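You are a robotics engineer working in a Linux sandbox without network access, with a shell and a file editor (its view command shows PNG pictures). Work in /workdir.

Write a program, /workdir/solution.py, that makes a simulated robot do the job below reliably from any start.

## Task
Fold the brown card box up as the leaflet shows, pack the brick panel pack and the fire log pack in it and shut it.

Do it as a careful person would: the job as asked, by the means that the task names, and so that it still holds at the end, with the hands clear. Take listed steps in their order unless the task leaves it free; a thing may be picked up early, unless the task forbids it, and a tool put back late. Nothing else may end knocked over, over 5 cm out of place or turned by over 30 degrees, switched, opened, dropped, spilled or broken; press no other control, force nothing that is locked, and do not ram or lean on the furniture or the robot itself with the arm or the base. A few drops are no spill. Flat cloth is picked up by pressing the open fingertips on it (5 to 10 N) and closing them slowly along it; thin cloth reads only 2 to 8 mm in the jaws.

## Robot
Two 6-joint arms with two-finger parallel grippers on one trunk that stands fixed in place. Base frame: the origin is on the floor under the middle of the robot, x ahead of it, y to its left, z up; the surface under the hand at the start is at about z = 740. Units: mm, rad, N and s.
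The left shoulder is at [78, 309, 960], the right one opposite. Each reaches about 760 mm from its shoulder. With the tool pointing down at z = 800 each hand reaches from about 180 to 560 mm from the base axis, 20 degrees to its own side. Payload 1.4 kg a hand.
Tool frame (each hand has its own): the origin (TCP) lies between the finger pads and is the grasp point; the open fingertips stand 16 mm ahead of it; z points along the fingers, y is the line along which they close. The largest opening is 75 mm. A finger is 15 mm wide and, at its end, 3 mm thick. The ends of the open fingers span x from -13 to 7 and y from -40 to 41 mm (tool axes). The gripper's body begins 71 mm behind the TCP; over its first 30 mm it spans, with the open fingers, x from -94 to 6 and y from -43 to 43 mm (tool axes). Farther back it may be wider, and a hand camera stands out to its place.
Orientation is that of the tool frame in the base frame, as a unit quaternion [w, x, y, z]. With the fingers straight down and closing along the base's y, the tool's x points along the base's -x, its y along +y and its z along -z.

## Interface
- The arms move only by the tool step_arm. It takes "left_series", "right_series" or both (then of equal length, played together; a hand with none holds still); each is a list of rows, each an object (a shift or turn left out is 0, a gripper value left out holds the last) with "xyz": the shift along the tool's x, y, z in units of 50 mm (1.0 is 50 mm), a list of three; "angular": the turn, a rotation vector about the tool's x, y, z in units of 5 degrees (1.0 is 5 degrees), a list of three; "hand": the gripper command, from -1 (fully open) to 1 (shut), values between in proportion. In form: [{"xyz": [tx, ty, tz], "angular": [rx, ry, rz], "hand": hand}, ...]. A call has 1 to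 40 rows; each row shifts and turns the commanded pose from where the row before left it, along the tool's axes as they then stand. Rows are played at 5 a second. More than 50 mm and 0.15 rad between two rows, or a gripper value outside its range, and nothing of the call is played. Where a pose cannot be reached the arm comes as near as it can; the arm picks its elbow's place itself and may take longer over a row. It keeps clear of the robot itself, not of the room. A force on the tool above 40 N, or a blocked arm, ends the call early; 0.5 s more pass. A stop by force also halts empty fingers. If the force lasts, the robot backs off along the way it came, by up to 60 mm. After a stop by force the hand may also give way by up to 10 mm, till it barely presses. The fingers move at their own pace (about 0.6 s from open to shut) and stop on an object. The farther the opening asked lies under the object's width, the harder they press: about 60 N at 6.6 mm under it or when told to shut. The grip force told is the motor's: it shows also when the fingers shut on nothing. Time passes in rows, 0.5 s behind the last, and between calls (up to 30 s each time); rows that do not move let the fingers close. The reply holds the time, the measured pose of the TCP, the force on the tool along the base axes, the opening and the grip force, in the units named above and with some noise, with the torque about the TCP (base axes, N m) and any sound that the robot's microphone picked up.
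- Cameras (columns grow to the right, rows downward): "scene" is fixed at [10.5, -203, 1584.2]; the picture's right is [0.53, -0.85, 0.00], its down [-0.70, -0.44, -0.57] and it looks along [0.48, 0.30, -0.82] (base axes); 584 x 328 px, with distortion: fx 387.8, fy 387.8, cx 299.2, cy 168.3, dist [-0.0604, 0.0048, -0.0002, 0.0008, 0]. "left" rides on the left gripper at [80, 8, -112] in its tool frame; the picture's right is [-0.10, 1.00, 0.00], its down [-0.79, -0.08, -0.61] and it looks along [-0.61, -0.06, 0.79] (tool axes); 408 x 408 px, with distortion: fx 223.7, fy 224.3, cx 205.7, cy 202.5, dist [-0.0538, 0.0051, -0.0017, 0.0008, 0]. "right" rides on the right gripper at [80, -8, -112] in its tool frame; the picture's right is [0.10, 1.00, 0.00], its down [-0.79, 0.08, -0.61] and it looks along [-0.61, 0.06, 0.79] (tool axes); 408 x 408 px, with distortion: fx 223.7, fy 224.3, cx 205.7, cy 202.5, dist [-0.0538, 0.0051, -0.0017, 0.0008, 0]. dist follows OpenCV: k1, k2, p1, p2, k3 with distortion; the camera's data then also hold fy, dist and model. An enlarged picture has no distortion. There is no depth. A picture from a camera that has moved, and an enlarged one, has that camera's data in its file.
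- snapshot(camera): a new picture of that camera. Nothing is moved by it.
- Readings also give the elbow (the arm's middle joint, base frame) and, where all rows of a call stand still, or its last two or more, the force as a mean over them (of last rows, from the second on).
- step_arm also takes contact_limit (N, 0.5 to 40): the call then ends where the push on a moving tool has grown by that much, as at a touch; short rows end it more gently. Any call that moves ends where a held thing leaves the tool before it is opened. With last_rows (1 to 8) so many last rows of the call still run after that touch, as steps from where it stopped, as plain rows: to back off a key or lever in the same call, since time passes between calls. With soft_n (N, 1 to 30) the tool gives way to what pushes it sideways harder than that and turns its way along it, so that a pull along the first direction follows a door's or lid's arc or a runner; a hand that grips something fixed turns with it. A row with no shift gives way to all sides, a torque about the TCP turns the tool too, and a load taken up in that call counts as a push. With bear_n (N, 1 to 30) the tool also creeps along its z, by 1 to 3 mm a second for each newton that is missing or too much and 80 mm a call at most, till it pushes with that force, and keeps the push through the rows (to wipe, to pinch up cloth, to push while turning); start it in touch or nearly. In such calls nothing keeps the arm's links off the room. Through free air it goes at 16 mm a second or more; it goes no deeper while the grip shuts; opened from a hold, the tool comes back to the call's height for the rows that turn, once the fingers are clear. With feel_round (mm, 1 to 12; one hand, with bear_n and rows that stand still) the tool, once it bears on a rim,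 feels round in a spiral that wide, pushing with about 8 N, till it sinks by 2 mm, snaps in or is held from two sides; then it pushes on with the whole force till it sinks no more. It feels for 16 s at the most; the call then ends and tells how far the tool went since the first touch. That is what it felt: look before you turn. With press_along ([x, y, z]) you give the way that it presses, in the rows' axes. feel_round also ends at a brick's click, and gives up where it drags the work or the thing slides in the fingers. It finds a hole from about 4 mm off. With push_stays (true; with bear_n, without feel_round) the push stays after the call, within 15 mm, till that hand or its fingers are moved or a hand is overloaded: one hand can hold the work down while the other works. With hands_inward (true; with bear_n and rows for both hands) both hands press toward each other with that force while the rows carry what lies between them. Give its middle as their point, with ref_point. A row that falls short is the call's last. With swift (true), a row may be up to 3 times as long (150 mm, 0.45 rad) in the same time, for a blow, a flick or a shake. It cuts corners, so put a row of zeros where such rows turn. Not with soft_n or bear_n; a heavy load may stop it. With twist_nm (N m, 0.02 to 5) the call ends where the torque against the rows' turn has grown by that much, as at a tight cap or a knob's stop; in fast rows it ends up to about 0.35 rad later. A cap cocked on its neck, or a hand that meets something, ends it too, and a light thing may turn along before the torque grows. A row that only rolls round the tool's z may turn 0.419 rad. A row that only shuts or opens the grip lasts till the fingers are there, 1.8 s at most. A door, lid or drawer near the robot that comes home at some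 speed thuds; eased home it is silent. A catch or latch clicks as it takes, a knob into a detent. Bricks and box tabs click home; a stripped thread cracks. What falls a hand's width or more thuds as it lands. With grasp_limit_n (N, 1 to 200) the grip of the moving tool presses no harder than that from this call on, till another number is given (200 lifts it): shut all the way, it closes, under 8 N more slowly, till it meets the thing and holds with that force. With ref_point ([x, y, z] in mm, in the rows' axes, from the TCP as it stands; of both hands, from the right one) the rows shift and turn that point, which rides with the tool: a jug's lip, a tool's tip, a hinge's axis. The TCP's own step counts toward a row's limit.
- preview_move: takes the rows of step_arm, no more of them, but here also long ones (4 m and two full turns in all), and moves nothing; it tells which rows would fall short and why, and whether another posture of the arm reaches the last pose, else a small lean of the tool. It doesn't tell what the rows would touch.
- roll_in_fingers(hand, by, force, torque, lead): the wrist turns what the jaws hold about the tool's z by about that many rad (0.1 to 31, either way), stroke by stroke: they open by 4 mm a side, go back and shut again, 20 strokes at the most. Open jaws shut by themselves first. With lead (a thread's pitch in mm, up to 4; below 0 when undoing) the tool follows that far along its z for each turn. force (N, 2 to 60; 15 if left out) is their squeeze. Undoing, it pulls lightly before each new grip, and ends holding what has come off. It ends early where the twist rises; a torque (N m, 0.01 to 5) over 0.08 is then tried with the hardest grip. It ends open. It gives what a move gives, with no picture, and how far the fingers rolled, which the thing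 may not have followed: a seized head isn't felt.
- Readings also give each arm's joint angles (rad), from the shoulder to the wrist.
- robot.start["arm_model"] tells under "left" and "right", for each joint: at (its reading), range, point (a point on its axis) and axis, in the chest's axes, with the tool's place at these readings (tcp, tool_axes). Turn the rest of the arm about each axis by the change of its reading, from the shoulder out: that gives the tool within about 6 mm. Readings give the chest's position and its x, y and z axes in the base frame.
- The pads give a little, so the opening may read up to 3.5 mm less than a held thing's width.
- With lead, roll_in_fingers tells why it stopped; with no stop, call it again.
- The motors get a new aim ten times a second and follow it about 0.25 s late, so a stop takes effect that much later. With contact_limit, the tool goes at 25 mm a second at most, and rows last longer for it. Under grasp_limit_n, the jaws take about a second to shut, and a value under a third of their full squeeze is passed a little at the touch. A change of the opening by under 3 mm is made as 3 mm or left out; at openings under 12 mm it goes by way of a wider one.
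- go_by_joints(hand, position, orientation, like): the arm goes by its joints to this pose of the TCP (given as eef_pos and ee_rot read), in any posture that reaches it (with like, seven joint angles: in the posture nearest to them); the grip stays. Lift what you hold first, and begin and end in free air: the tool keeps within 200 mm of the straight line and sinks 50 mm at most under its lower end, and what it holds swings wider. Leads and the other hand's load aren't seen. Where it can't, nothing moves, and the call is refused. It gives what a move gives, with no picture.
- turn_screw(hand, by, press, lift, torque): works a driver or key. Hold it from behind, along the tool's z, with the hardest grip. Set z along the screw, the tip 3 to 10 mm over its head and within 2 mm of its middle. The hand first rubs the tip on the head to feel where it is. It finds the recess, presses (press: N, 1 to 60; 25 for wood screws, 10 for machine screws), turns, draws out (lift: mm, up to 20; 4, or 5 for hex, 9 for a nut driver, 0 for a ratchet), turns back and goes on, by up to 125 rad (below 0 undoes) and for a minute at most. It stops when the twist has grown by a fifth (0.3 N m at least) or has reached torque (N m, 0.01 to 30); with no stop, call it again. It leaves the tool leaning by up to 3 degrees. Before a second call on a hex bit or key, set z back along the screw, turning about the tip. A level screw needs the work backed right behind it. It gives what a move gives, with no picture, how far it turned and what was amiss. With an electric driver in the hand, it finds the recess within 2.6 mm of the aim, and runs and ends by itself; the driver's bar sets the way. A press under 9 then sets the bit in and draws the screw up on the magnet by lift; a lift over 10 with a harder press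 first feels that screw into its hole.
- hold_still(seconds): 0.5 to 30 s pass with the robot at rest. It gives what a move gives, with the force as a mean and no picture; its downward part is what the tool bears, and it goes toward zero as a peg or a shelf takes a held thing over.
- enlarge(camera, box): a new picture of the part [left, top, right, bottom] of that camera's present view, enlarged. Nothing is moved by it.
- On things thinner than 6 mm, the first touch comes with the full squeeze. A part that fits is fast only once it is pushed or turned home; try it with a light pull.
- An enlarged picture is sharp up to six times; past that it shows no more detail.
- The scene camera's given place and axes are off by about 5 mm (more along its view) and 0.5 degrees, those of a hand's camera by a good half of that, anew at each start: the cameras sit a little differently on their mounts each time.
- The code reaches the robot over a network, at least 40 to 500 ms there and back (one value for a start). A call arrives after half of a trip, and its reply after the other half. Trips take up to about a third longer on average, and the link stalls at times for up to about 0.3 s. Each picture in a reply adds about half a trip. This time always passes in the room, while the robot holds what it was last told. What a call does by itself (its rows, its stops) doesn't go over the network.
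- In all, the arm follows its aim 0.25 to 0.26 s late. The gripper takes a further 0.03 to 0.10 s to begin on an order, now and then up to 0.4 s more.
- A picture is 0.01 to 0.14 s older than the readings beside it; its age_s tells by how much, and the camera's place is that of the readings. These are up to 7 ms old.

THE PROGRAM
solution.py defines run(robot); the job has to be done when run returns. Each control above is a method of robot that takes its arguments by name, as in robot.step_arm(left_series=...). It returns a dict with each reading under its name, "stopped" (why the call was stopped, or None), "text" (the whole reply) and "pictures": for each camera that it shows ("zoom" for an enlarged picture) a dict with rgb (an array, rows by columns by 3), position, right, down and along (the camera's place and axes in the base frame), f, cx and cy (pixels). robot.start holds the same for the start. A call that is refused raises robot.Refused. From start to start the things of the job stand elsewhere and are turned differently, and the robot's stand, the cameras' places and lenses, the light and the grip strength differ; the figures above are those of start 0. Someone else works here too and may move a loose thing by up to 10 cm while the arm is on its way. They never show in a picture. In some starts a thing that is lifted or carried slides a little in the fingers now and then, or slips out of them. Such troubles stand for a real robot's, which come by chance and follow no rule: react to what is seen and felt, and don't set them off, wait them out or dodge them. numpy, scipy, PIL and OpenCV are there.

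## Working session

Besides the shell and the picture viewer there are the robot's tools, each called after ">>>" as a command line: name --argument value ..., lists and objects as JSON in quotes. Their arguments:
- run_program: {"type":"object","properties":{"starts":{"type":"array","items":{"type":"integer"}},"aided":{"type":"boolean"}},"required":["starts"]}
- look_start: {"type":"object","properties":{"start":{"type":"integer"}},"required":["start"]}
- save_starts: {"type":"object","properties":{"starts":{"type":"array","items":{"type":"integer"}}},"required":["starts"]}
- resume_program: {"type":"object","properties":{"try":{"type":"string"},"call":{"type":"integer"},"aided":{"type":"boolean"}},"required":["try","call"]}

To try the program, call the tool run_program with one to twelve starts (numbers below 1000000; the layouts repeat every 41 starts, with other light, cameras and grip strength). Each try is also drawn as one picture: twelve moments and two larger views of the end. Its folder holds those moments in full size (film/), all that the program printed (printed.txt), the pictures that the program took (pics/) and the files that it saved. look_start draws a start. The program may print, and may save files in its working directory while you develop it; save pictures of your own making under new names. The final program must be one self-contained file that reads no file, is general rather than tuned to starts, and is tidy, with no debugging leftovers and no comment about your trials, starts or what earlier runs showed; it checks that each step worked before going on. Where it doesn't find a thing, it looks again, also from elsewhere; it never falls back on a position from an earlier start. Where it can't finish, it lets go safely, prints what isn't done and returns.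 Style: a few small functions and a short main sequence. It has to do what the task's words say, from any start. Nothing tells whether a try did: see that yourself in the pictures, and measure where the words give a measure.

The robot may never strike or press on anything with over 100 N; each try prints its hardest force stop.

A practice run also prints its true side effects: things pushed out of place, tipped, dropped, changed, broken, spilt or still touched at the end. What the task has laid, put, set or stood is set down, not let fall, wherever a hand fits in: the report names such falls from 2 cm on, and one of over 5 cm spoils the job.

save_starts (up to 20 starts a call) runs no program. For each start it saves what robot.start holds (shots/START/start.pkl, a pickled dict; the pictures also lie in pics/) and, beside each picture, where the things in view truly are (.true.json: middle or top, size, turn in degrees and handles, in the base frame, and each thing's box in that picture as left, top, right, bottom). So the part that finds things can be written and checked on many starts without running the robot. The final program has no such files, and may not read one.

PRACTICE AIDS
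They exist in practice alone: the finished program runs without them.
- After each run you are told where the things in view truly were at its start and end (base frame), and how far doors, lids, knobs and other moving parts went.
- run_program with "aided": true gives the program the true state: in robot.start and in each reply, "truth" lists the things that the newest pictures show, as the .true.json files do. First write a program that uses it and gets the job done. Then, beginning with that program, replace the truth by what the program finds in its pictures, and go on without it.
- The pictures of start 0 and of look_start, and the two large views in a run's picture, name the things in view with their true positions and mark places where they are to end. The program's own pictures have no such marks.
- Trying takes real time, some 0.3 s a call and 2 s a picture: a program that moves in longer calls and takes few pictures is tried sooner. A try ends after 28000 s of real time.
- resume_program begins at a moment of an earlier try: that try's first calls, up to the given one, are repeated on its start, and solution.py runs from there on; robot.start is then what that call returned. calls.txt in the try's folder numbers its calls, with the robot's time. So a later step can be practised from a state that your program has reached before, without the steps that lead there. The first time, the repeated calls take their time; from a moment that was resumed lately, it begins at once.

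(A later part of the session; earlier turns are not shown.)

```bash
cd /workdir && cat src/30_calib.py src/40_packs.py
```

```text
# ---------------------------------------------------------------- calibration on the flat blank

def flat_outline(step=4):
    """Points on the outline of the flat blank, their outward normals, and whether they face open table."""
    sheet = np.zeros((2400, 4000), np.uint8)
    outlines = [panel[3] for panel in PANELS.values()]
    for outline, value in [(o, 1) for o in outlines] + [(o, 0) for o in SLOTS]:
        cv2.fillPoly(sheet, [np.round((np.array(outline) + [190, 150]) * 8).astype(np.int32)], value)

    def card(p):
        return sheet[int((p[1] + 150) * 8), int((p[0] + 190) * 8)]

    points, normals, clear = [], [], []
    for outline in outlines + SLOTS:
        for a, b in zip(np.array(outline, float), np.roll(outline, -1, 0)):
            count, normal = int(np.linalg.norm(b - a) / step), unit(vec(b[1] - a[1], a[0] - b[0]))
            for p in a + np.outer((np.arange(count) + 0.5) / max(count, 1), b - a):
                if card(p - normal) != card(p + normal):
                    out = normal if card(p - normal) else -normal
                    points.append([*p, THICK])
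                    normals.append([*out, 0])
                    clear.append(not card(p + 6 * out))
    return np.array(points), np.array(normals), np.array(clear)


FLAT = flat_outline()
PLACE_SPREAD = (30, 30, 6)      # how far off the blank's place [x, y, heading] may be before the calibration


def fit_flat(cell, view):
    """The camera's pose in the frame of the flat blank, from the blank's edges; None if too few of them are found."""
    (points, normals, clear), pic, hidden = FLAT, view.pic, view.hidden
    rgb, pose = pic['rgb'].astype(np.float32), (cell.local(view.pose[0]), cell.turn.T @ view.pose[1])
    coarse = cv2.GaussianBlur((rgb[..., 0] - rgb[..., 2]) / (rgb.sum(-1) + 30), (0, 0), 0.7)
    fine = cv2.GaussianBlur(rgb[..., 0] - rgb[..., 2], (0, 0), 0.6) / 400

    def moved(x):
        return pose[0] + x[:3], rmat(x[3:]) @ pose[1]

    x = np.zeros(6)
    for radius in (30, 22, 14, 8, 5, 3, 2, 2):
        uv = project(pic, points, moved(x))
        along = project(pic, points + np.cross(normals, UP), moved(x)) - uv
        out = unit(np.c_[along[:, 1], -along[:, 0]])
        out *= np.sign(((project(pic, points + normals, moved(x)) - uv) * out).sum(1))[:, None]
        seen = (uv > 3).all(1) & (uv < np.array(fine.shape[::-1]) - 4).all(1) & (clear | (radius < 6))
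        seen &= (points - moved(x)[0]) @ moved(x)[1][:, 2] > 20
        seen &= sample(hidden, uv[None], cv2.INTER_NEAREST)[0] == 0
        steps = np.arange(-radius - 1, radius + 1.1, 0.25)
        across = uv[:, None] + steps[None, :, None] * out[:, None]
        profile = sample(coarse if radius > 2 else fine, across)
        drop = (profile[:, :-8] - profile[:, 8:]) * (sample(hidden, across, cv2.INTER_NEAREST)[:, 4:-4] == 0)
        best = np.argmax(drop * (1 - 0.4 * np.abs(steps[4:-4]) / radius), 1)
        use = seen & (drop[np.arange(len(best)), best] > 0.03)
        if use.sum() < 25:
            return None
        target = uv + steps[4:-4][best, None] * out

        def misfit(x):
            return np.r_[((project(pic, points[use], moved(x)) - target[use]) * out[use]).sum(1),
                         x[:3] / 20, x[3:] / 0.08]

        result = least_squares(misfit, x, loss='cauchy', f_scale=max(0.4, radius / 5),
                               x_scale=[1, 1, 1, .005, .005, .005])
        x = result.x
    return moved(x) if np.sum(np.abs(misfit(x)[:-6]) < 0.8) > max(60, 0.6 * seen.sum()) else None


def solve_calibration(cell, sessions):
    """Joint offsets, camera mounts and arm feet that best explain the sessions, each of them a place of the blank
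    and the looks (view, camera in the box frame) taken of it. Tells the last session's misfit, in expected errors."""
    spread = np.r_[np.tile([.015, .02, .03, .035, .035, .03, 2, 2, 2, .005, .005, .005, 6, 6, 6, .01, .01], 2),
                   np.tile(PLACE_SPREAD, len(sessions))]

    def misfit(x):
        y, errors = x * spread, [x]
        for arm, z in zip(cell.arms, y[:34].reshape(2, -1)):
            arm.offset, arm.base = z[:6], (z[12:15], rmat([*z[15:], 0]))
            arm.mount = (arm.given_mount[0] + z[6:9], rmat(z[9:12]) @ arm.given_mount[1])
        for (place, looks), change in zip(sessions, y[34:].reshape(-1, 3)):
            cell.place = place + change
            for view, (position, R) in looks:
                p, axes = view.arm.camera(view.joints)
                lever = -view.arm.mount[0] @ view.arm.mount[1]
                errors += [(p + axes @ lever - cell.at(*position + R @ lever)) / 0.6,
                           rvec(axes @ (cell.turn @ R).T) / 0.004]
        return np.concatenate(errors)

    errors = misfit(least_squares(misfit, np.zeros(len(spread))).x)
    return np.sqrt(np.mean(errors[-6 * len(sessions[-1][1]):] ** 2))


def looks_at_blank(arm):
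    """Pictures of the flat blank with the hand turned every way, and where each was truly taken from."""
    cell, looks = arm.cell, []
    heading = np.degrees(np.arctan2(*(cell.origin - arm.points[0])[1::-1]))
    for u, v, z, *attitude in [(0, 0, 130, -20, 0, 0), (60, 40, 70, -12, 33, 40), (-40, 60, 60, -10, -28, -40),
                               (60, -40, 60, -10, 0, -70), (-30, -40, 60, -45, 0, 0), (0, 40, 50, 0, 10, 70)]:
        R = rz(heading) @ tool(*attitude)
        for back in range(0, 150, 30):
            p = cell.at(u, v, z) - rz(heading)[:, 0] * back
            q, miss = arm.ik(p, R, arm.goal, margin=0.12)
            if miss < 1:
                break
        if miss < 1 and room(arm, q, 0) > 8:
            arm.travel(p, R, grip=0)
            view = peer(arm)
            looks.append((view, fit_flat(cell, view)))
    away(arm)
    return [look for look in looks if look[1]]


def calibrate(cell):
    """Find the flat blank, and use it to learn where the hands and their cameras truly are."""
    for aside in (0, 90, -90, 0):
        views = overview(cell, aside)
        if locate_box(cell, views + [View(cell)], reach=300, turns=range(-180, 180, 5)) < 0.3:
            continue
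        for arm in cell.arms:
            away(arm)
        left, right = looks_at_blank(cell.left), looks_at_blank(cell.right)
        sessions = cell.sessions + [(cell.place, left + right)]
        if min(len(left), len(right)) >= 3 and solve_calibration(cell, sessions) < 2.5:
            cell.sessions = sessions
            return
    raise Failed('the flat box was not found')


# ---------------------------------------------------------------- the packs

def survey(cell):
    """The right hand's views of the table beside the box."""
    arm, views = cell.right, []
    rise(arm, 150)
    for spot in ((300, -450, 25, 28, 305), (330, -280, 0, 24), (330, -70, 10, 28), (295, -285, 0, 6, 220)):
        post(arm, *spot)
        views.append(peer(arm))
    return views


def find_pack(cell, name, views=None):
    """Look for the pack all over the table, and if need be from other places."""
    for more in (lambda: views or survey(cell), lambda: overview(cell) + [View(cell)], lambda: survey(cell)):
        if locate_pack(cell, more(), name, vec(490, cell.middle - 190), 330):
            return
    raise Failed(f'the {name} is not to be seen')


def still_there(arm, name):
    """A look from where the hand is; tells whether the pack lies where it is believed to."""
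    cell, before = arm.cell, arm.cell.packs[name]
    return locate_pack(cell, [peer(arm)], name, before, 24) and np.linalg.norm((cell.packs[name] - before)[:2]) < 14


def leaning_over(arm, p, side, roll):
    """Joint readings and tool axes with the fingers' end on p, leaning toward the arm's foot as far as it takes."""
    out = unit((p - arm.points[0]) * [1, 1, 0])
    azimuth, q = np.degrees(np.arctan2(out[1], out[0])), arm.rest
    for lean in range(max(0, int(out @ (p - arm.points[0]) - 540) // 5), 66, 3):
        R = rz(azimuth) @ tool(-lean, side, roll)
        q, miss = arm.ik(p + 12 * out + 30 * UP, R, q, margin=0.16)
        if miss < 0.5:
            return arm.ik(p, R, q)[0], R
    return None


def drag_route(arm, name, spot):
    """Poses for the fingertips that slide the pack to the spot, with the most room for the pack and for the arm."""
    cell = arm.cell
    start, top = cell.packs[name], TABLE + PACKS[name][2]
    outline = rims(placed(pack_faces(name), (0, 0, start[2]))[:1], 5)[:, :2]
    others = [rims(placed(pack_faces(other), at)[:1], 8) for other, at in cell.packs.items() if other != name]
    box = rims(placed(box_faces(cell.angles), cell.place), 30)
    fixed = np.vstack([cell.obstacles[cell.obstacles[:, 2] < top], box[box[:, 2] > top], *others])
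    fixed, blank = cKDTree(fixed[:, :2]), cKDTree(box[:, :2])
    routes = []
    for via in [(start[:2] + spot) / 2] + list(block(range(260, 680, 30), range(-450, 120, 30), [0])[:, :2]):
        legs = [np.linspace(a, b, int(np.linalg.norm(b - a) / 20) + 2) for a, b in ((start[:2], via), (via, spot))]
        route = np.r_[legs[0], legs[1][1:]]
        gaps = [tree.query(route[2:, None] + outline)[0].min(1) for tree in (fixed, blank)]
        cost = 15 * np.sum(ramp(gaps[0], 22, 2) ** 3) + np.sum(ramp(gaps[1], 12, 2)) + 0.3 * len(route)
        routes.append((-cost, route))
    plans = []
    for rank, (merit, route) in enumerate(sorted(routes, key=lambda pair: -pair[0])[:120:3]):
        for side, roll in ((0, 0), (0, -45), (0, 45), (0, -90), (0, 90), (20, 0), (20, -45), (20, -90), (20, 90)):
            poses, least = [], 25
            for x, y in route:
                found = leaning_over(arm, vec(x, y, top), side, roll)
                least = min(least, room(arm, found[0], 0)) if found else 0
                if least < 4:
                    break
                poses.append((vec(x, y, top) - foremost(found[1], -UP), found[1]))
            else:
                plans.append((merit + least - side / 10 - abs(roll) / 90, least, poses))
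                if least == 25:
                    break
        if plans and max(plan[1] for plan in plans) > 20 - 1.5 * max(0, rank - 6):
            break
    if not plans:
        raise Failed(f'there is no way to fetch the {name}')
    return max(plans, key=lambda plan: plan[0])[2]


def come_down(arm, p, R, grip):
    """From high above everything, straight down to p."""
    rise(arm, 200)
    back = unit((arm.points[0] - p) * [1, 1, 0])
    over = [vec(*p[:2], TABLE + 200) + back * b for b in range(0, 200, 20)]
    arm.travel(next((point for point in over if arm.reaches([(point, R)])), p + 50 * UP), R, grip=grip, settle=False)
    arm.move((p + 25 * UP, R), (p, R), pace=25, settle=True)


def slide_pack(arm, name, spot, force=6):
    """Slide the pack to the spot with the shut fingertips pressed on its top."""
    cell, route = arm.cell, drag_route(arm, name, spot)
    away(arm.other)
    come_down(arm, route[0][0] + 22 * UP, route[0][1], 0)
    if not still_there(arm, name):
        return
    route = drag_route(arm, name, spot)
    p, R = route[0]
    if np.linalg.norm(rvec(R.T @ arm.meant()[1])) > 0.2:
        come_down(arm, p + 22 * UP, R, 0)
    arm.move((p + 7 * UP, R), settle=True)
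    rows = [row for f in (1, force / 2, force, force) for row in arm.rows(arm.line([(p, R)], 4), -UP * f)]
    for p, R in route[1:]:
        rows += arm.rows(arm.line([(p, R)], 14), force * (0.2 * unit((p - arm.meant()[0]) * [1, 1, 0]) - UP))
    cell.play({arm: rows}, rest=2)
    arm.run(arm.line([(arm.pose()[0] + UP * z, None) for z in (4, 12, 90)], 20, tolerance=np.inf))
    cell.packs[name] = np.r_[spot, cell.packs[name][2]]


def grasp_axes(arm, place):
    """The room for the open hand, and its axes, that suit best to take a pack at that place across its width."""
    p, options = vec(*place[:2], TABLE + 3.5), []
    for roll in (place[2] + 90) % 180 - 90 + vec(0, 180, -180):
        R = tool(0, 0, roll)
        if abs(roll) < 135 and arm.reaches([(p, R), (p + 90 * UP, R)]):
            options.append((min(room(arm, arm.ik(p, R, arm.rest)[0], 75), 30) - abs(roll) / 30, R))
    return max(options, key=lambda option: option[0], default=(-99, None))


def near_spots(cell, *ys):
    return [vec(x, y) for x in np.maximum(range(325, 260, -10), cell.near + 42) for y in ys]


def park(cell, name, spots):
    """Slide the pack to the one of these spots from which it can best be picked up."""
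    stuck = False
    for _ in range(6):
        place = cell.packs[name]
        spot = max(spots, key=lambda spot: grasp_axes(cell.right, (*spot, place[2]))[0] + spot[0] / 10 + spot[1] / 10)
        if np.linalg.norm(place[:2] - spot) < 25:
            return
        arm = cell.right
        if stuck or not leaning_over(arm, vec(*place[:2], TABLE + 30), 0, -90):
            arm, spot = cell.left, place[:2] + 70 * unit(arm.points[0, :2] - place[:2])
        stuck = not attempt(cell, slide_pack, arm, name, spot) and not stuck
        if not locate_pack(cell, [peer(arm)], name, cell.packs[name], 50):
            find_pack(cell, name)
    raise Failed(f'the {name} could not be slid to its place')


def distance(cell, name):
    return np.linalg.norm(cell.packs[name][:2] - cell.origin[:2])


def in_box(cell, name):
    corners = cell.local(placed(pack_faces(name), cell.packs[name])[0])
    return corners[:, 0].min() > -49 and corners[:, 0].max() < 58 and np.abs(corners[:, 1]).max() < 66


def put_in(cell, name, v):
    """Take the pack across its width, carry it low to the box, lift it over the wall and set it down."""
    arm, width = cell.right, PACKS[name][1]
    R = grasp_axes(arm, cell.packs[name])[1]
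    if R is None:
        raise Failed(f'the {name} lies out of reach')
    come_down(arm, vec(*cell.packs[name][:2], TABLE + 62), R, 75)
    if not still_there(arm, name):
        return
    p, R = vec(*cell.packs[name][:2], TABLE + 3.5), grasp_axes(arm, cell.packs[name])[1]
    if np.abs(cell.local(p)[:2]).max() < 64:
        p[2] += THICK
    arm.move((p + 24 * UP, R), settle=True)
    arm.move((p, R), pace=8, settle=True)
    if abs(arm.clasp(12) - width) > 5:
        raise Failed(f'the {name} was not gripped')
    halfway = R if R[0, 0] < 0 < -R[1, 0] else DOWN
    R, low, high = tool(), 3.5 + 10, 3.5 + 66
    if (u := cell.local(p)[0]) < -125:
        arm.move((p + UP * (24 if u < -350 else 10), None), pace=10)
        arm.follow([(vec(max(u, -200), 60, cell.local(arm.meant()[0])[2]), cell.turn.T @ halfway, 0 * UP),
                    (vec(-125, 35, low), R, 0 * UP)], pace=20)
    arm.follow([(vec(*cell.local(arm.meant()[0])[:2], high), None, 0 * UP), (vec(3, v, high), R, 0 * UP),
                (vec(3, v, 20), R, 0 * UP)], pace=20)
    arm.settle()
    held = abs(arm.reading('gripper_width') - width) < 5
    if held:
        arm.follow([(vec(3, v, THICK + 3.5), R, -UP * f) for f in (0, 1.5)], pace=5, rest=2)
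        cell.packs[name] = np.r_[cell.at(3, v, 0)[:2], cell.heading]
        arm.run([arm.goal], grip=width + 8, rest=3)
    rise(arm, 90)


def look_in(cell):
    """The right hand's view from straight above the box."""
    arm = cell.right
    go(arm, vec(40, 0, 130), within_reach(arm, tool(), vec(40, 0, 130)), 130, grip=75)
    return peer(arm)


def pack(cell, name, v):
    for _ in range(5):
        bring(cell, cell.places['lid'])
        if grasp_axes(cell.right, cell.packs[name])[0] < 3 and distance(cell, name) > 110:
            park(cell, name, near_spots(cell, cell.origin[1] - 160))
        away(cell.left)
        attempt(cell, put_in, cell, name, v)
        look(cell)
        away(cell.left)
        if not locate_pack(cell, [look_in(cell)], name, cell.origin, 55):
            find_pack(cell, name)
        elif in_box(cell, name):
            return
    raise Failed(f'the {name} is not in the box')
```

```bash
cd /workdir && cat src/50_fold.py
```

```text
# ---------------------------------------------------------------- moving the box

def drag(cell, place, force=9):
    """Slide the flat blank toward that place, by 50 degrees at most, with both hands' fingers pressed on it."""
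    start, grips = cell.place, {}
    place = start + (place - start) / (1 + abs(place[2] - start[2]) // 50)
    count = int(max(np.linalg.norm((place - start)[:2]) / 10, abs(place[2] - start[2]) / 4)) + 2
    for arm in cell.arms:
        turn = start[2] - place[2]
        v = min(100, max(30, (cell.edge - 20 - start[1]) / cosd(turn))) if arm is cell.left else -110
        (u, v, _), ends = rz(-place[2]) @ vec(np.clip(290 - start[0] + v * sind(turn), 0, 50), v, 0), []
        for cell.place in (place, start):
            ends.append(cell.turn @ within_reach(arm, cell.turn.T @ tool(0, 12 * arm.sign),
                                                 vec(u, v, 0), vec(u, v, 85)))
        hold(arm, u, v, cell.turn.T @ ends[1], 85, force)
        grips[arm] = (u, v, arm.meant()[1], ends[0])
    series = {arm: [] for arm in grips}
    for share in np.arange(1, count + 1) / count:
        cell.place = start + (place - start) * share
        for arm, (u, v, first, last) in grips.items():
            R = first @ rmat(rvec(first.T @ last) * share)
            p = cell.at(u, v, THICK - foremost(R, -UP)[2])
            series[arm] += arm.rows(arm.line([(p, R)], 50), force * (0.55 * unit(p - arm.meant()[0]) - UP))
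    cell.play(series, rest=2)
    cell.play({arm: arm.rows(arm.line([(arm.pose()[0] + UP * z, None) for z in (4, 12, 85)], 20)) for arm in grips})


def shift(cell, place):
    """Take the box by its right side wall and slide it to that place."""
    arm, places = cell.right, np.linspace(cell.place, place, 13)

    def poses(p, R):
        return [(placed([p], at)[0], rz(at[2]) @ R) for at in places]

    def merit(grip):
        way, above = poses(*grip), poses(grip[0] + [0, -12, 60], grip[1])[::12]
        if not (arm.reaches(above) and arm.reaches(way)):
            return -99
        return min(10, *(off_stand(arm, arm.ik(*pose, arm.rest)[0]) for pose in way[::4]))

    grips = [(vec(u, -76.5, 30), tool(-lean, -min(lean / 4, 5))) for u in range(0, 41, 8) for lean in range(0, 40, 2)]
    p, R = max(grips, key=merit)
    away(cell.left)
    go(arm, p - [0, 7, 0], R, 90, grip=60)
    arm.follow([(p, None, 0 * UP, 14)])
    if arm.clasp(25) > 0.8:
        arm.move(*poses(p, R), settle=True)
        cell.place = place
    arm.run([arm.goal], grip=36, rest=3)
    rise(arm, 90)


def bring(cell, place, loose=()):
    """See to it that the box lies at that place [x, y, heading]; the loose panels may move meanwhile."""
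    slack = 3 if cell.angles['back'] + cell.angles['lid'] > 40 else 1        # a raised lid is in the way of the hand
    for _ in range(5):
        if np.linalg.norm((cell.place - place)[:2]) < 15 * slack and abs(cell.heading - place[2]) < 6 * slack:
            return
        attempt(cell, shift if cell.angles['right side'] > 60 else drag, cell, place)
        look(cell, loose)
    raise Failed('the box could not be moved to its place')


# ---------------------------------------------------------------- folding

def sprung_back(angle):
    """Where a crease comes to rest after it was bent so far."""
    return max(0, 0.645 * (angle - 11))


def touch_edge(arm, hinge, out, length, squeeze, tilt):
    """Press the lowest corner of one open finger on a flap's edge, down at the table; tells where the tip is then."""
    cell = arm.cell
    ahead = np.cross(out, UP) * np.sign(np.cross(out, UP) @ cell.turn[0])       # along the crease, away from the robot
    ends = [cell.at(*hinge + (length * cosd(a) - 20) * out + length * sind(a) * UP + 16 * ahead) for a in (0, 60)]
    for tilt in range(tilt, 30, 2):
        R = rmat(np.radians(np.cross(UP, 7 * out - tilt * ahead))) @ cell.turn.T @ DOWN
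        R = rmat(np.cross(ahead, out) * np.radians(min(tilt, 8))) @ R
        if arm.reaches([(p, cell.turn @ R) for p in ends]):
            break
    edge = vec(*hinge[:2], 0.4) + out * length - foremost(R, -UP, (20 * np.sign(R[:, 1] @ out),))
    go(arm, edge + 7 * out + 5 * UP, R, 85, grip=40)
    arm.follow([(edge + 7 * out, None, -UP * down) for down in (1, 5)], pace=3, rest=2)
    edge[2] = cell.local(arm.pose()[0])[2]
    for inward in (4, 2 + squeeze / 2, squeeze):
        arm.follow([(edge, None, -inward * (out + 0.8 * UP))], pace=2, rest=2)
    return edge


def lift(arm, name, along, length, squeeze, force, enough, tilt=0):
    """Swing a flap up by its edge, with more and more force, till it has risen by that angle.
    Up to 25 degrees the joints' friction is led steadily one way, since a jerk would tear the finger off."""
    cell, (hinge, out, _) = arm.cell, crease(name, arm.cell.angles, along)
    edge, R = touch_edge(arm, hinge, out, length, squeeze, tilt), arm.meant()[1]
    angle = first = cell.angles[name]

    def radial(angle):
        return out * cosd(angle) + UP * sind(angle)

    def joints(angle):
        return arm.ik(cell.at(*edge + length * (radial(angle) - radial(first))), R, arm.goal)[0]

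    way = np.sign(joints(first + 12) - joints(first) + 0.004 * np.sign(arm.load))
    cell.play({arm: [arm.rows([arm.goal], cell.turn @ (-squeeze * out - down * UP), way)[0]
                     for down in np.linspace(0.7 * squeeze, 1, 5)]})
    for _ in range(16):
        push = cell.turn @ (force * radial(angle + 90) - squeeze * radial(angle))
        cell.play({arm: arm.rows([joints(angle + 8)], push, way if enough < 25 else None)})
        p = cell.local(arm.pose()[0]) - edge
        reached = np.degrees(np.arcsin(np.clip((p[2] - 4) / length + sind(first), 0, 1)))     # the links give 4 mm
        if -p @ out > length * (1.1 - cosd(reached)) + 20:
            raise Failed(f'the finger slipped off the {name}')
        force, angle = force + 0.6 * (reached < angle + 4), max(angle, reached)
        if angle > enough:
            break
    cell.angles[name] = max(cell.angles[name], sprung_back(angle))
    arm.goal = arm.joints()
    arm.run(arm.line([(arm.meant()[0] + cell.turn @ (18 * out + 12 * UP), None)], 12, tolerance=np.inf))


def swing(arm, name, along, radius, first, last, force=0):
    """Push a flap round its crease with the shut fingers, from the first angle to the last; tells the push's way."""
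    (hinge, flat, square), R, steps = crease(name, arm.cell.angles, along), arm.cell.turn.T @ arm.meant()[1], []
    for a in np.linspace(first, last, int(abs(last - first) / 8) + 2):
        across = square * cosd(a) - flat * sind(a)
        p = hinge + (radius - 8 * ramp(a, 125, 80)) * (flat * cosd(a) + square * sind(a))
        steps.append((p - across * (THICK / 2 + foremost(R, across) @ across), R, across * force * ramp(a, 12, 62)))
    arm.follow(steps)
    return across


def fold_flap(arm, name, along, length, leaning, lean, radius, last, most, seconds):
    """Lift a flap, get behind it and bend it so far beyond its place that it springs back to it.
    leaning(degrees) gives the tool's axes with the wrist leaning away from the crease."""
    cell = arm.cell
    hinge, flat, _ = crease(name, cell.angles, along)
    if cell.angles[name] < 7:
        cell.angles[name] = 0
        lift(arm, name, along, length, squeeze=13, force=0.5, enough=19)     # this sets the crease a little,
    if cell.angles[name] < 14:
        lift(arm, name, along, length, squeeze=7.5, force=2, enough=38)      # so that the finger gets under the edge
    behind = hinge + flat * (length + 11) + UP * 6.5
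    go(arm, behind, within_reach(arm, leaning(lean), behind + UP * 65, hinge - flat * 35 + UP * 80), 75)
    force = arm.insist(swing(arm, name, along, radius, 12, 88, 3), 3, 4.6)
    arm.insist(swing(arm, name, along, radius, 88, last, force), force, most)
    cell.wait(seconds)
    swing(arm, name, along, radius, last, last / 2)
    cell.angles[name] = min(90, sprung_back(last))
    rise(arm, 85)


def fold_side(cell, arm):
    s = arm.sign
    hold(arm.other, 0, -32 * s, tool(-12, -17 * s), force=25)
    fold_flap(arm, arm.side + ' side', 0, 50.8, lambda lean: tool(0, lean * s), 20, 42, 157, 5.2, 8)


def fold_wing(cell, arm):
    s = arm.sign
    hold(arm.other, 185, -28 * s, tool(-12, -22 * s), 85, 25)
    fold_flap(arm, arm.side + ' wing', 182, 42.3, lambda lean: tool(0, lean * s), 14, 34, 157, 9, 8)


def fold_tuck(cell):
    """The tuck is bent only part of the way, so that it later presses on the front wall and keeps the lid shut."""
    hold(cell.right, 150, 0, crosswise(0, -22), 85, 25)
    fold_flap(cell.left, 'tuck', 0, 42.5, lambda lean: crosswise(0, lean), 20, 34, 100, 9, 3)


def fold_ear(cell, arm, end):
    """Pinch an ear of a raised side and bend it in, while the other hand holds the box at its far end."""
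    s, e, side, name = arm.sign, 1 if end == 'back' else -1, arm.side + ' side', f'{arm.side} {end} ear'

    def pose(lean, angle, tilt=85):
        R, t = panel_frames({side: tilt, name: angle})[name]
        x, z = vec(-e, 0, 0), vec(0, -s, 0)
        return R @ vec(90 * e, 106 * s, 1.4) + t, R @ np.c_[x, np.cross(z, x), z] @ ry(-lean)

    def reached(lean):
        return [a for a in range(0 if e > 0 else 35, 151, 5)
                if arm.reaches([(cell.at(*pose(lean, b)[0]), cell.turn @ pose(lean, a)[1])
                                for b in (a, a if a > 50 else 0)])]

    lean = max((8, 12, 16) if e > 0 else (10, 5, 0), key=lambda lean: min(len(reached(lean)), 31 if e > 0 else 22))
    first, last = max(min(reached(lean), default=0), cell.angles[name]), max(reached(lean), default=0)
    if e > 0:
        hold(arm.other, max(-103, cell.near + 18 - cell.origin[0]), -45 * s, tool(-17, -25 * s, 90 * s), 90, 12)
    else:
        hold(arm.other, 135, -25 * s, tool(-10, -20 * s, 30 * s), 90, 12)
    go(arm, pose(lean, cell.angles[name], cell.angles[side])[0] + vec(0, 5 * s, 0), pose(lean, first)[1], 75, grip=66)
    arm.follow([(*pose(lean, first), 0 * UP, 10)], pace=8)
    if arm.clasp(20) > 0.8:
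        arm.follow([(*pose(lean, a), 0 * UP) for a in np.linspace(first, last, 15)[1:]], pace=20)
        cell.wait(8)
        arm.follow([(*pose(lean, a, 86), 0 * UP) for a in np.linspace(last, last * 0.6, 5)[1:]], pace=20)
        cell.angles[name] = sprung_back(last)
    arm.run([arm.goal], grip=30, rest=2)
    rise(arm, 85)


def hold_floor(cell):
    hold(cell.left, 6, 32, crosswise(0, 24), 85)


def lift_front(cell):
    hold_floor(cell)
    lift(cell.right, 'front', 0, 106, squeeze=6, force=1.5, enough=48, tilt=8)
    rise(cell.right, 110)


def far_finger(u, z, lean, opening=0, force=0, way=0):
    """The step that puts the right hand's finger that is nearer to the lid at (u, z)."""
    p = vec(u - opening / 2 * cosd(lean), 12, z - opening / 2 * sind(lean))
    return p, crosswise(-8 * ramp(u, -40, -120), -lean), force * vec(cosd(way), 0, sind(way)), opening


def raise_front(arm):
    """Push the lifted front wall up and tip its top and inner wall over."""
    go(arm, *far_finger(-185, 35, 20)[:2], 110)
    arc = [far_finger(-67 - 106 * cosd(a), 106 * sind(a) - 16, 20, 62 * (a > 55), 1.5, 90 - a)
           for a in (15, 25, 35, 45, 55, 60, 70, 80, 90)]
    over = [far_finger(-48, 88, 20, 62, 3, -20), far_finger(-33, 78, 20, 62, 3.5, -45),
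            far_finger(-24, 68, 24, 62, 4, -70)]
    for steps in ([far_finger(-185, 8, 20)] + arc[:5], arc[5:], over):
        arm.follow(steps)


def raise_curled_front(arm):
    """The same for a wall that was rolled over before and has sprung back: the near finger pushes it up."""
    def near_finger(angle, gap, lean, opening, force=0):
        u, z = -64 - 40 * cosd(angle) - gap, 40 * sind(angle)
        return far_finger(u + opening * cosd(lean), z + opening * sind(lean), lean, opening, force, 90 - angle)

    front = arm.cell.angles['front']
    go(arm, *near_finger(front, 24, 40, 75)[:2], 110, grip=75)
    for angle, lean, opening in zip(np.linspace(front, 90, 4), (40, 40, 40, 36), (75, 75, 66, 54)):
        arm.follow([near_finger(angle, 2, lean, opening, 2.5)])
    arm.follow([far_finger(-24, 57, 24, 46, 4, -45)], rest=2)


def roll_front(cell):
    """Raise the front wall and curl its top and inner wall over the ears, till the open jaws straddle them."""
    arm = cell.right
    hold_floor(cell)
    (raise_curled_front if cell.angles['top'] + cell.angles['inner'] > 45 else raise_front)(arm)
    cell.angles.update(front=90, top=90, inner=90)
    for u, z, force in ((-35, 60, 3), (-47, 59, 3), (-47, 55, 8), (-47, 52, 14), (-47, 54, 4)):    # crease the top well
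        arm.follow([far_finger(u, z, 24, (u + 71) / cosd(24), force, -80)], pace=6, rest=2)
    for angle, lean, force in ((8, 22, 4), (24, 19, 7), (40, 16, 7), (52, 13, 7), (60, 11, 5)):
        u, z = -57 + 31 * cosd(angle), 53 - 31 * sind(angle)
        for more in (0, 2, 4, 6)[:1 if angle < 30 else 4]:
            way = -80 if angle < 30 else -108
            arm.follow([far_finger(u, z, lean, (u + 71) / cosd(lean), force + more, way)], rest=2)
            if (arm.pose()[0] - arm.meant()[0])[2] < 9:
                break
    arm.follow([far_finger(u, z, lean, 32, 1, -90)], rest=2)


def astride(lean, depth, gap, force):
    """The step that takes the front wall so deep between the right hand's jaws, with a gap before the far finger."""
    opening = (9.5 + depth * sind(lean) + gap) / cosd(lean)
    p = vec(-65.4, 12, 53.6) + opening / 2 * vec(cosd(lean), 0, -sind(lean)) - depth * vec(sind(lean), 0, cosd(lean))
    return p, crosswise(0, lean) @ ry(-5), -force * UP, opening


def lock_front(cell):
    """Rock the hand so that it lifts the inner wall's tabs over the floor to just short of their slots;
    then squeeze the double wall and lean on it, which drags the inner wall down till the tabs click home."""
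    arm, clicks = cell.right, cell.clicks
    away(cell.left)
    for lean in (19, 21, 23, 23):
        arm.follow([astride(turn, 35, 16, 2.5) for turn in (0, lean / 2, lean)], rest=2)
        depth = min(33, (53.6 - cell.local(arm.pose()[0])[2] - arm.grip / 2 * sind(lean)) / cosd(lean))
        for turn, force in ((lean, 4), (lean / 2, 3), (0, 2)):
            cell.play({arm: arm.rows_through([astride(turn, depth, 4, force)], 4)}, rest=3, grasp_limit_n=16)
        if cell.clicks > clicks or arm.clasp(12) < 11.5:
            break
    for lean, force in ((0, 8), (5, 12), (10, 15), (14, 18), (17, 21), (17, 25), (0, 8)):
        if cell.clicks == clicks or lean == 0:
            cell.play({arm: arm.rows_through([(*astride(lean, depth, 0, force)[:3], 0)], 4)}, rest=3, grasp_limit_n=10)
    arm.run([arm.goal], push=-UP, rest=2)
    arm.run([], grip=44, rest=3)
    rise(arm, 80)


def fold_front(cell):
    roll_front(cell)
    lock_front(cell)


def level_front(cell):
    arm, p = cell.right, vec(-57.5, 0, 55)
    away(cell.left)
    go(arm, p + 6 * UP, crosswise(0, 0, 90), 75)
    for force in (2, 12, 20, 26):
        arm.follow([(p - 2 * UP, None, -UP * force)], pace=3, rest=2)
    arm.follow([(p, None, -10 * UP), (p, None, 0 * UP), (p + 12 * UP, None, 0 * UP)])


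def press_ear(cell, arm):
    """Bend a back ear all the way in, now that the front wall holds its side: the back wall would jam under its tip."""
    s, name = arm.sign, arm.side + ' back ear'
    hold(arm.other, 100, -45 * s, tool(-10, -17 * s), 85)
    go(arm, vec(105, 52 * s, 37), tool(-4, 20 * s), 85)
    arm.insist(swing(arm, name, 112 * s, 42, 55, 147, 1.5), 1.5, 4)
    cell.wait(8)
    swing(arm, name, 112 * s, 42, 147, 80)
    cell.angles[name] = sprung_back(147)
    rise(arm, 85)


# ---------------------------------------------------------------- shutting

def steady(cell):
    """The right hand presses on the front wall, leaning out of the lid's way."""
    R = crosswise(-14, -44)
    p = vec(-60.5, 0, 53.6) - foremost(R, -UP) * [1, 0, 1]
    go(cell.right, p + 6 * UP, R, 80)
    cell.right.follow([(p, None, -UP * force) for force in (1, 5, 10)], pace=4)


def raise_lid(cell):
    """Pinch the tuck and lift the lid by it, so that the back wall's crease gives and a finger fits under the lid."""
    arm, bend = cell.left, cell.angles['tuck']

    def tuck(angle, along=16):
        back, turn = 0.92 * angle, min(angle + bend, 114)
        p = vec(64, 0, 1.4) + sum(r * vec(cosd(a), 0, sind(a)) for r, a in ((51, back), (118, angle), (along, turn)))
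        return p, ry(90 - turn) @ crosswise(-26), vec(cosd(angle), 0, sind(angle)) * min(1.5, angle / 10)

    steady(cell)
    go(arm, *tuck(0, 55)[:2], 90, grip=28)
    arm.follow([tuck(0, 18)], pace=8)
    arm.clasp(20)
    arm.follow([tuck(angle) for angle in (5, 12, 22, 32, 42, 52, 62, 70)])
    cell.wait(5)
    arm.follow([(*tuck(angle)[:2], 0 * UP) for angle in (60, 50, 40, 32)])
    arm.run([arm.goal], grip=30, rest=2)
    arm.follow([(*tuck(32, 65)[:2], 0 * UP)])
    cell.angles['back'] = 26


def on_lid(back, lid, along, force, lean=33, opening=68):
    """The step that puts the leading finger of the open left hand on the outside of the lid."""
    inward, ahead = vec(-sind(back + lid), 0, cosd(back + lid)), vec(-cosd(lean), 0, sind(lean))
    p = vec(64 + 51 * cosd(back) + along * cosd(back + lid), 0,
            1.4 + 51 * sind(back) + along * sind(back + lid)) - inward * 1.4
    return p - ahead * (opening / 2 + (3 if ahead @ inward > 0 else 0)), crosswise(0, lean), inward * force, opening


def on_tuck(slope, bend, force, gap=0):
    """The step that puts the right hand's fingers on the outside of the tuck, with the back wall upright."""
    R, inward = crosswise(-14, -38), vec(-sind(slope + bend), 0, cosd(slope + bend))
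    p = vec(66 + 118 * cosd(slope) + 27 * cosd(slope + bend), 0, 52.2 + 118 * sind(slope) + 27 * sind(slope + bend))
    return p - inward * (1.4 + gap + foremost(R, inward) @ inward), R, inward * force


def shut_lid(cell):
    """The left hand swings the lid over and down; the right one bends the tuck in behind the front wall."""
    left, right = cell.arms
    steady(cell)
    go(left, vec(290, 0, 32), crosswise(0, 33), 135, grip=68)
    for steps in ([(18, 2, 112, 0), (28, 4, 100, 0.5)], [(42, 7, 88, 1), (56, 11, 76, 1)],
                  [(70, 17, 65, 1.5), (82, 25, 62, 2)], [(89, 35, 61, 2)], [(90, 46, 60, 2)], [(90, 56, 60, 2)]):
        left.follow([on_lid(*step) for step in steps], pace=8, rest=2)
    cell.angles.update(back=90, lid=60)
    right.follow([(vec(-59, 0, z), None, -UP * force) for z, force in ((56, 4), (57, 0), (62, 0))], pace=4)
    right.follow([(vec(u, 0, z), None, 0 * UP) for u, z in ((-108, 68), (-108, 138))])
    left.follow([on_lid(90, 62, 57, 2)], pace=8, rest=2)
    right.follow([on_tuck(151, 56, 0, gap=36)])
    right.settle()
    for slope, bend, force, counter in ((151, 58, 0.5, 0), (151, 80, 1.5, 0.5), (151, 98, 2.5, 1.5),
                                        (152, 116, 3.5, 2.5), (160, 113, 3.5, 2.5)):
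        p, R, push, _ = on_lid(90, slope - 90, 57, 1.5, 33 - (slope - 151) * 0.6)
        cell.play({left: left.rows_through([(p, R, push - [counter, 0, 0])], 4),
                   right: right.rows_through([on_tuck(slope, bend, force)], 4)}, rest=2)
    left.follow([on_lid(90, 77, 58, 3, 23)], pace=4, rest=2)
    right.follow([(vec(-70, 0, 64), None, 0 * UP), (vec(-100, 0, 70), None, 0 * UP)], pace=6)
    away(right)
    left.follow([on_lid(90, 90, 62, 3, 15)], pace=4, rest=2)
    left.follow([on_lid(90, 90, 62, 4.5, 15)], rest=25)
    cell.angles.update(lid=90, tuck=88)
    left.follow([on_lid(90, 90, 62, 0, 15), (vec(45, 0, 80), None, 0 * UP), (vec(80, 0, 160), None, 0 * UP)], pace=5)
```

```bash
cd /workdir && cat src/90_main.py; cat dev/harness.py
```

```text
# ---------------------------------------------------------------- the job

def fold(cell, place, least, action, *arguments):
    """Do the action with the box at that place, till a look shows the panels folded at least so far (name: angle)."""
    for _ in range(6):
        bring(cell, cell.places[place], least)
        attempt(cell, action, cell, *arguments)
        look(cell, least)
        if all(cell.angles[name] >= angle for name, angle in least.items()):
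            return
    raise Failed(f'the {" and ".join(least)} would not stay folded')


def choose_places(cell):
    """Where the box is to lie [x, y, heading] for each part of the work: on the table, in reach, clear of things."""
    x, y = max(372, cell.near + 70), min(30, cell.edge - 292)
    tall = min((p[0] for p in cell.obstacles if p[2] > TABLE + 110 and p[1] > y - 300), default=999)
    cell.places = {'sides': vec(max(390, cell.near + 105), cell.middle, 0),
                   'front': vec(np.clip(tall - 135, 330, x), y, 90),
                   'wings': vec(max(310, cell.near + 25), np.clip(cell.edge - 242, 0, 100), 0),
                   'tuck': vec(np.clip(tall - 100, 352, x), y, 90),
                   'lid': vec(np.clip(tall - 100, 352, x), max(y, -70), 90)}


def waiting_spots(cell):
    """For each pack, where it may wait out of the box's way: to the right of the box or, at the table's short end,
    where there is no room for that, beyond it."""
    if cell.mirrored:
        return [[vec(x, cell.middle - 215)] for x in (520, 615)]
    return [near_spots(cell, y, y - 20) for y in cell.places['front'][1] - vec(410, 310)]


def side_edge(arm):
    """How far the table reaches to that arm's side; 500 if no end is seen."""
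    post(arm, 320, 260 * arm.sign, 0, 20)
    return abs(table_end(peer(arm), grid((430, 300), 200, 2) * [1, arm.sign, 1])[1])


def set_out(cell):
    """Find everything, slide the packs aside and the blank to where both hands can work on it."""
    if side_edge(cell.right) < 480:
        print('The table ends on the right, so the job is done mirrored: left and right are changed over from here on.')
        cell.mirror()
    calibrate(cell)
    cell.edge = side_edge(cell.left)
    views = survey(cell)
    cell.near = table_end(views[-1], grid((280, -300), 90, 2).transpose(1, 0, 2)[::-1])[0]
    cell.middle = float(np.clip(cell.edge - 260, 0, 75))
    for name in PACKS:
        find_pack(cell, name, views)
    away(cell.left)
    cell.obstacles = map_obstacles(cell, views + overview(cell))
    choose_places(cell)
    away(cell.left)
    for name, spots in zip(sorted(PACKS, key=lambda name: cell.packs[name][:2].sum()), waiting_spots(cell)):
        park(cell, name, spots)
    look(cell)
    bring(cell, cell.places['sides'])
    calibrate(cell)


def fold_up(cell):
    """The leaflet's steps 2 to 6."""
    left, right = cell.arms
    for arm in (right, left):
        fold(cell, 'sides', {arm.side + ' side': 60}, fold_side, arm)
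    for arm, end in ((left, 'back'), (right, 'back'), (right, 'front'), (left, 'front')):
        fold(cell, 'sides', {f'{arm.side} {end} ear': 50}, fold_ear, arm, end)
    fold(cell, 'front', {'front': 10}, lift_front)
    fold(cell, 'front', {'front': 76, 'top': 60, 'inner': 70}, fold_front)
    fold(cell, 'front', {'front': 76}, level_front)
    cell.angles.update({'left side': 89, 'right side': 89, 'front': 90, 'top': 90, 'inner': 90})
    for arm in (right, left):
        fold(cell, 'wings', {arm.side + ' back ear': 80}, press_ear, arm)
    for arm in (right, left):
        fold(cell, 'wings', {arm.side + ' wing': 78}, fold_wing, arm)
    fold(cell, 'tuck', {'tuck': 47}, fold_tuck)


def fill(cell):
    for name in sorted(PACKS, key=lambda name: distance(cell, name)):
        pack(cell, name, 27 if name == 'brick panel pack' else -29)


def shut(cell):
    fold(cell, 'lid', {'back': 14}, raise_lid)
    fold(cell, 'lid', {'back': 80, 'lid': 80}, shut_lid)


def run(robot):
    cell = Cell(robot)
    steps = {'setting out': set_out, 'folding the box': fold_up, 'packing': fill, 'shutting the lid': shut}
    try:
        for name, step in list(steps.items()):
            step(cell)
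            del steps[name]
        print('The box is folded, packed and shut.')
    except Exception as trouble:
        let_go(cell)
        print(f'Not done: {", ".join(steps)} ({trouble}).')
import pickle, os, sys, time, copy
np.set_printoptions(suppress=True, precision=1, linewidth=220)
LOG=open('log.txt','w') if '/runs/' in os.getcwd() else sys.stdout
def log(*a): print(*a,file=LOG,flush=True)
_print=print
def print(*a,**k):
    if 'file' in k: return _print(*a,**k)
    log('!!',*a)
    if LOG is not sys.stdout: _print(*[str(x)[:150] for x in a])
LONG={'front wall':'front','wall top':'top','inner wall':'inner','back wall':'back','lid flap':'tuck','left lid wing':'left wing','right lid wing':'right wing'}
def short(n): return ''.join(w[0] for w in n.split()).upper() if ' ' in n else n
def true_state(T):
    b=T.get('brown card box'); ang={LONG.get(n[15:],n[15:]):t['now'] for n,t in T.items() if n.startswith('brown card box ') and 'now' in t}
    return b and vec(*b['centre'][:2],(b['yaw']+90+180)%360-180),ang,{n:vec(*T[n]['centre'][:2],T[n]['yaw']) for n in PACKS if n in T}
def tru(T):
    p,ang,_=true_state(T)
    if p is None: return ''
    t=T['brown card box']['tilt']
    return f"box({p[0]:.0f},{p[1]:.0f};{p[2]:.0f}{' tilt%s'%t if t else ''}) "+' '.join(f'{short(n)}={a:.0f}' for n,a in sorted(ang.items()) if abs(a)>0.6)
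def flip_truth(t):
    t=dict(t); t['name']=re.sub('left|right',lambda m:'right' if m[0]=='left' else 'left',t['name'])
    if 'centre' in t: t['centre']=[t['centre'][0],-t['centre'][1],t['centre'][2]]
    if 'yaw' in t: t['yaw']=(-t['yaw']-180*(t['name']=='brown card box')+180)%360-180
    return t
_mirror=Cell.mirror
def mirror_(c): _mirror(c); c.robot.T={t['name']:t for t in map(flip_truth,c.robot.T.values())}; log('   MIRRORED')
Cell.mirror=mirror_
class Spy:
    def __init__(s,robot): s._r=robot; s.start=robot.start; s.Refused=robot.Refused; s.n=0; s.cell=None; s.T={}; s.take(robot.start); s.calls=open('moves.txt','w') if LOG is not sys.stdout else None
    def take(s,r): s.T.update({t['name']:t for t in map(flip_truth if s.cell and s.cell.mirrored else dict,r.get('truth') or [])})
    def __getattr__(s,name):
        def f(**kw):
            r=getattr(s._r,name)(**kw); s.n+=1; c=s.cell; s.take(r)
            ex=' | '.join(l for l in r['text'].split('\n') if not l.startswith(('left_','right_','chest','time','left joints','right joints','taken')))
            if name not in('snapshot','enlarge') and c is not None and s.calls:
                c.last=r; fr=sys._getframe(1); names=[]
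                while fr: names.append(fr.f_code.co_name); fr=fr.f_back
                names=[n for n in names[:-4] if n not in('experiment','play','run','g','follow','move','fold','fold_up')]
                o=f"#{s.n} {r['time']:.0f}s {'<'.join(names[:3])}"
                for a in c.arms:
                    if a.name+'_series' in kw:
                        p,R=a.pose(); o+=f" {a.side[0].upper()}{c.local(p)} e{(p-a.meant()[0])@c.turn} w{r[a.name+'_gripper_width']}"
                o=re.sub(r' +',' ',o).replace('[ ','[').replace(' ]',']')
                _print(o,tru(s.T),*[f"{n[0]}{s.T[n]['centre']}{s.T[n]['yaw']:.0f}/{s.T[n]['tilt']}" for n in PACKS if n in s.T and set(names)&{'park','pack'}],ex,file=s.calls,flush=True)
                if (ex or r['stopped']) and 'left the tool' not in ex: log(' ',o,ex[:200])
            return r
        return f
def freeze(c):
    d={k:v for k,v in c.__dict__.items() if k not in('robot','left','right','arms','last','sessions')}
    return d,[{k:v for k,v in a.__dict__.items() if k!='cell'} for a in c.arms]
def checkpoint(c,name):
    if FAKE(c): return
    pickle.dump((c.robot.n,freeze(c),{k:v for k,v in c.last.items() if k!='pictures'},c.robot.T),open(f'ck_{name}.pkl','wb')); log(f'== checkpoint {name} call {c.robot.n}',f"{c.last['time']:.0f}s")
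def melt(state):
    d,arms=state; c=Cell.__new__(Cell); c.__dict__.update(copy.deepcopy(d)); c.sessions=[]; c.arms=[]
    for a in arms: A=Arm.__new__(Arm); A.__dict__.update(a); A.cell=c; c.arms.append(A)
    c.left,c.right=c.arms=tuple(c.arms); c.__dict__.setdefault('near',200); c.__dict__.setdefault('mirrored',False)
    for a in c.arms: a.__dict__.setdefault('name',a.side)
    if 'lengthwise' in d and 'places' not in d: choose_places(c)
    return c
def thaw(robot,path):
    n,state,last,T=pickle.load(open(path,'rb')); c=melt(state); c.robot=robot; c.last=last
    if robot is not None: robot.n=n; robot.T={**T,**robot.T}
    return c
FAKE=lambda c:'Fake' in type(c.robot._r).__name__
def note(c,s): log(' >',s,f"#{c.robot.n}",tru(c.robot.T))
def run(robot):
    spy=Spy(robot); c=thaw(spy,CK) if CK else Cell(spy); spy.cell=c
    try: experiment(c)
    except Exception:
        import traceback; log(traceback.format_exc()[-(120 if 'Failed: ' in traceback.format_exc()[-120:] else 700):])
        if not FAKE(c): note(c,'end'); let_go(c)
# ---- vision records
NREC=[0]
def record(c,func,views,args):
    NREC[0]+=1; vs=[dict(side=v.arm and v.arm.side,joints=v.joints,pose=v.pose,hidden=np.packbits(v.hidden),pic=v.pic) for v in views]
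    pickle.dump((func,vs,args,freeze(c),c.robot.T),open(f'v{NREC[0]:03d}_{func}.pkl','wb')); return f'v{NREC[0]}'
def load(path):
    func,vs,args,state,T=pickle.load(open(path,'rb')); c=melt(state); views=[]
    for d in vs:
        v=View.__new__(View); v.pic,v.pose,v.joints=d['pic'],d['pose'],d['joints']; v.arm=d['side'] and getattr(c,d['side'])
        h,w=v.pic['rgb'].shape[:2]; v.hidden=np.unpackbits(d['hidden'])[:h*w].reshape(h,w); v.measure(c.white,v.arm.name if v.arm else 'scene'); views.append(v)
    return c,views,args,T
REAL={n:globals()[n] for n in('locate_box','locate_pack','table_end','map_obstacles','solve_calibration','fit_flat')}
def box_error(c,T,names):
    p,ang,_=true_state(T)
    if p is None: return f'{c.place} '+' '.join(f'{short(n)}={c.angles[n]:.0f}' for n in names)
    return f"d{np.r_[-c.local(vec(*p[:2],TABLE))[:2],c.heading-p[2]]} "+' '.join(f'{short(n)}={c.angles[n]:.0f}/{ang.get(n,-99):.0f}' for n in names)
def rod(c): return vec(*c.robot.T['brass tie rod']['centre'][:2])
def locate_box(c,views,names=(),**kw):
    if FAKE(c):
        if not getattr(c,'found',0): c.place=true_state(c.robot.T)[0]; c.found=1
        return 1
    tag=record(c,'box',views,(list(names),kw)); r=REAL['locate_box'](c,views,names,**kw); log('   box',tag,f'{r:.2f}',box_error(c,c.robot.T,names))
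    if 'box' in AID: c.place,ang,_=true_state(c.robot.T); c.angles.update(ang); return 1
    return r
SHARES=[]; _share=Chart.share
Chart.share=lambda s,f:(SHARES.append(_share(s,f)),SHARES[-1])[1]
def locate_pack(c,views,name,centre,reach):
    SHARES.clear()
    t=true_state(c.robot.T)[2].get(name)
    if FAKE(c): c.packs.setdefault(name,t); return True
    tag=record(c,'pack',views,(name,centre,reach)); r=REAL['locate_pack'](c,views,name,centre,reach); p=c.packs.get(name)
    log('   pack',tag,name[:4],r,f'{max(SHARES):.2f}',p if t is None or not r else f'{t} d{np.r_[p[:2]-t[:2],(p[2]-t[2]+90)%180-90]}')
    if 'pack' in AID and t is not None: c.packs[name]=t; return np.abs(t[:2]-centre[:2]).max()<=reach
    return r
def table_end(view,P):
    c=view.arm.cell
    if FAKE(c):
        end=rod(c)[0]>700
        if P[-1,0,1]<-450: return vec(0,-330 if end else -500)
        return vec(240,330) if end else vec(max(190,rod(c)[0]-330),rod(c)[1]+531)
    tag=record(c,'edge',[view],()); r=REAL['table_end'](view,P); log('   edge',tag,r); return r
def fake_obstacles(r):
    P=[block(np.arange(-25,26,5),np.arange(-25,26,5),range(5,45,10)),block((-8,0,8),(-8,0,8),range(5,190,10))]
    for x,y in ((-23,-111),(41,-109),(105,-112),(98,2),(70,-271),(-22,-433)): P.append(block(np.arange(-16,17,8)+x,np.arange(-36,37,8)+y,range(5,70,10)))
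    P.append(block(np.arange(-35,130,10),np.arange(-370,-170,10),(5,15)))
    return np.vstack(P)+vec(*r,TABLE)
def map_obstacles(c,views):
    if FAKE(c): return fake_obstacles(rod(c))
    tag=record(c,'map',views,()); r=REAL['map_obstacles'](c,views); log('   map',tag,len(r),'brass tie rod' in c.robot.T and rod(c))
    if 'map' in AID and not c.mirrored: c.edge=rod(c)[1]+531; c.middle=float(np.clip(c.edge-260,0,75)); return fake_obstacles(rod(c))
    return r
def fit_flat(c,view): return 1 if FAKE(c) else REAL['fit_flat'](c,view)
def solve_calibration(c,sessions):
    if FAKE(c): return 0
    global PLACE_SPREAD
    if 'box' in AID: PLACE_SPREAD=(0.3,0.3,0.3)
    tag=record(c,'calib',[v for v,_ in sessions[-1][1]],[(p,[(v.arm.side,v.joints,f) for v,f in l]) for p,l in sessions])
    r=REAL['solve_calibration'](c,sessions); log('   calib',tag,len(sessions[-1][1]),f'{r:.2f}',box_error(c,c.robot.T,())); return r
COUNT=[0]
def staged(f):
    def g(c,*a):
        COUNT[0]+=1
        if COUNT[0]<=getattr(c,'done',0): return
        if COUNT[0]>STOP: raise SystemError('stop')
        f(c,*a); c.done=COUNT[0]; checkpoint(c,COUNT[0])
    return g
def noted(f):
    def g(c,*a,**k):
        try: return f(c,*a,**k)
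        finally: note(getattr(c,'cell',c),f.__name__+' '+' '.join(getattr(x,'side',x) for x in a if isinstance(x,(str,Arm))))
    return g
for n in('set_out','fold','pack'): globals()[n]=staged(globals()[n])
for n in('lift','fold_side','fold_wing','fold_tuck','fold_ear','lift_front','roll_front','lock_front','level_front','press_ear','raise_lid','shut_lid','drag','shift','slide_pack','put_in','calibrate','survey'): globals()[n]=noted(globals()[n])
TRIES=[0]
_look=look
def look(c,names=()):
    _look(c,names)
    if isinstance(names,dict) and not all(c.angles[n]>=a for n,a in names.items()):
        TRIES[0]+=1
        if TRIES[0]>int(os.environ.get('RETRY',RETRY)): raise SystemError('retry')
def experiment(c):
    try:
        set_out(c); fold_up(c); fill(c); shut(c); note(c,'DONE')
    except SystemError: log('stopped')
```

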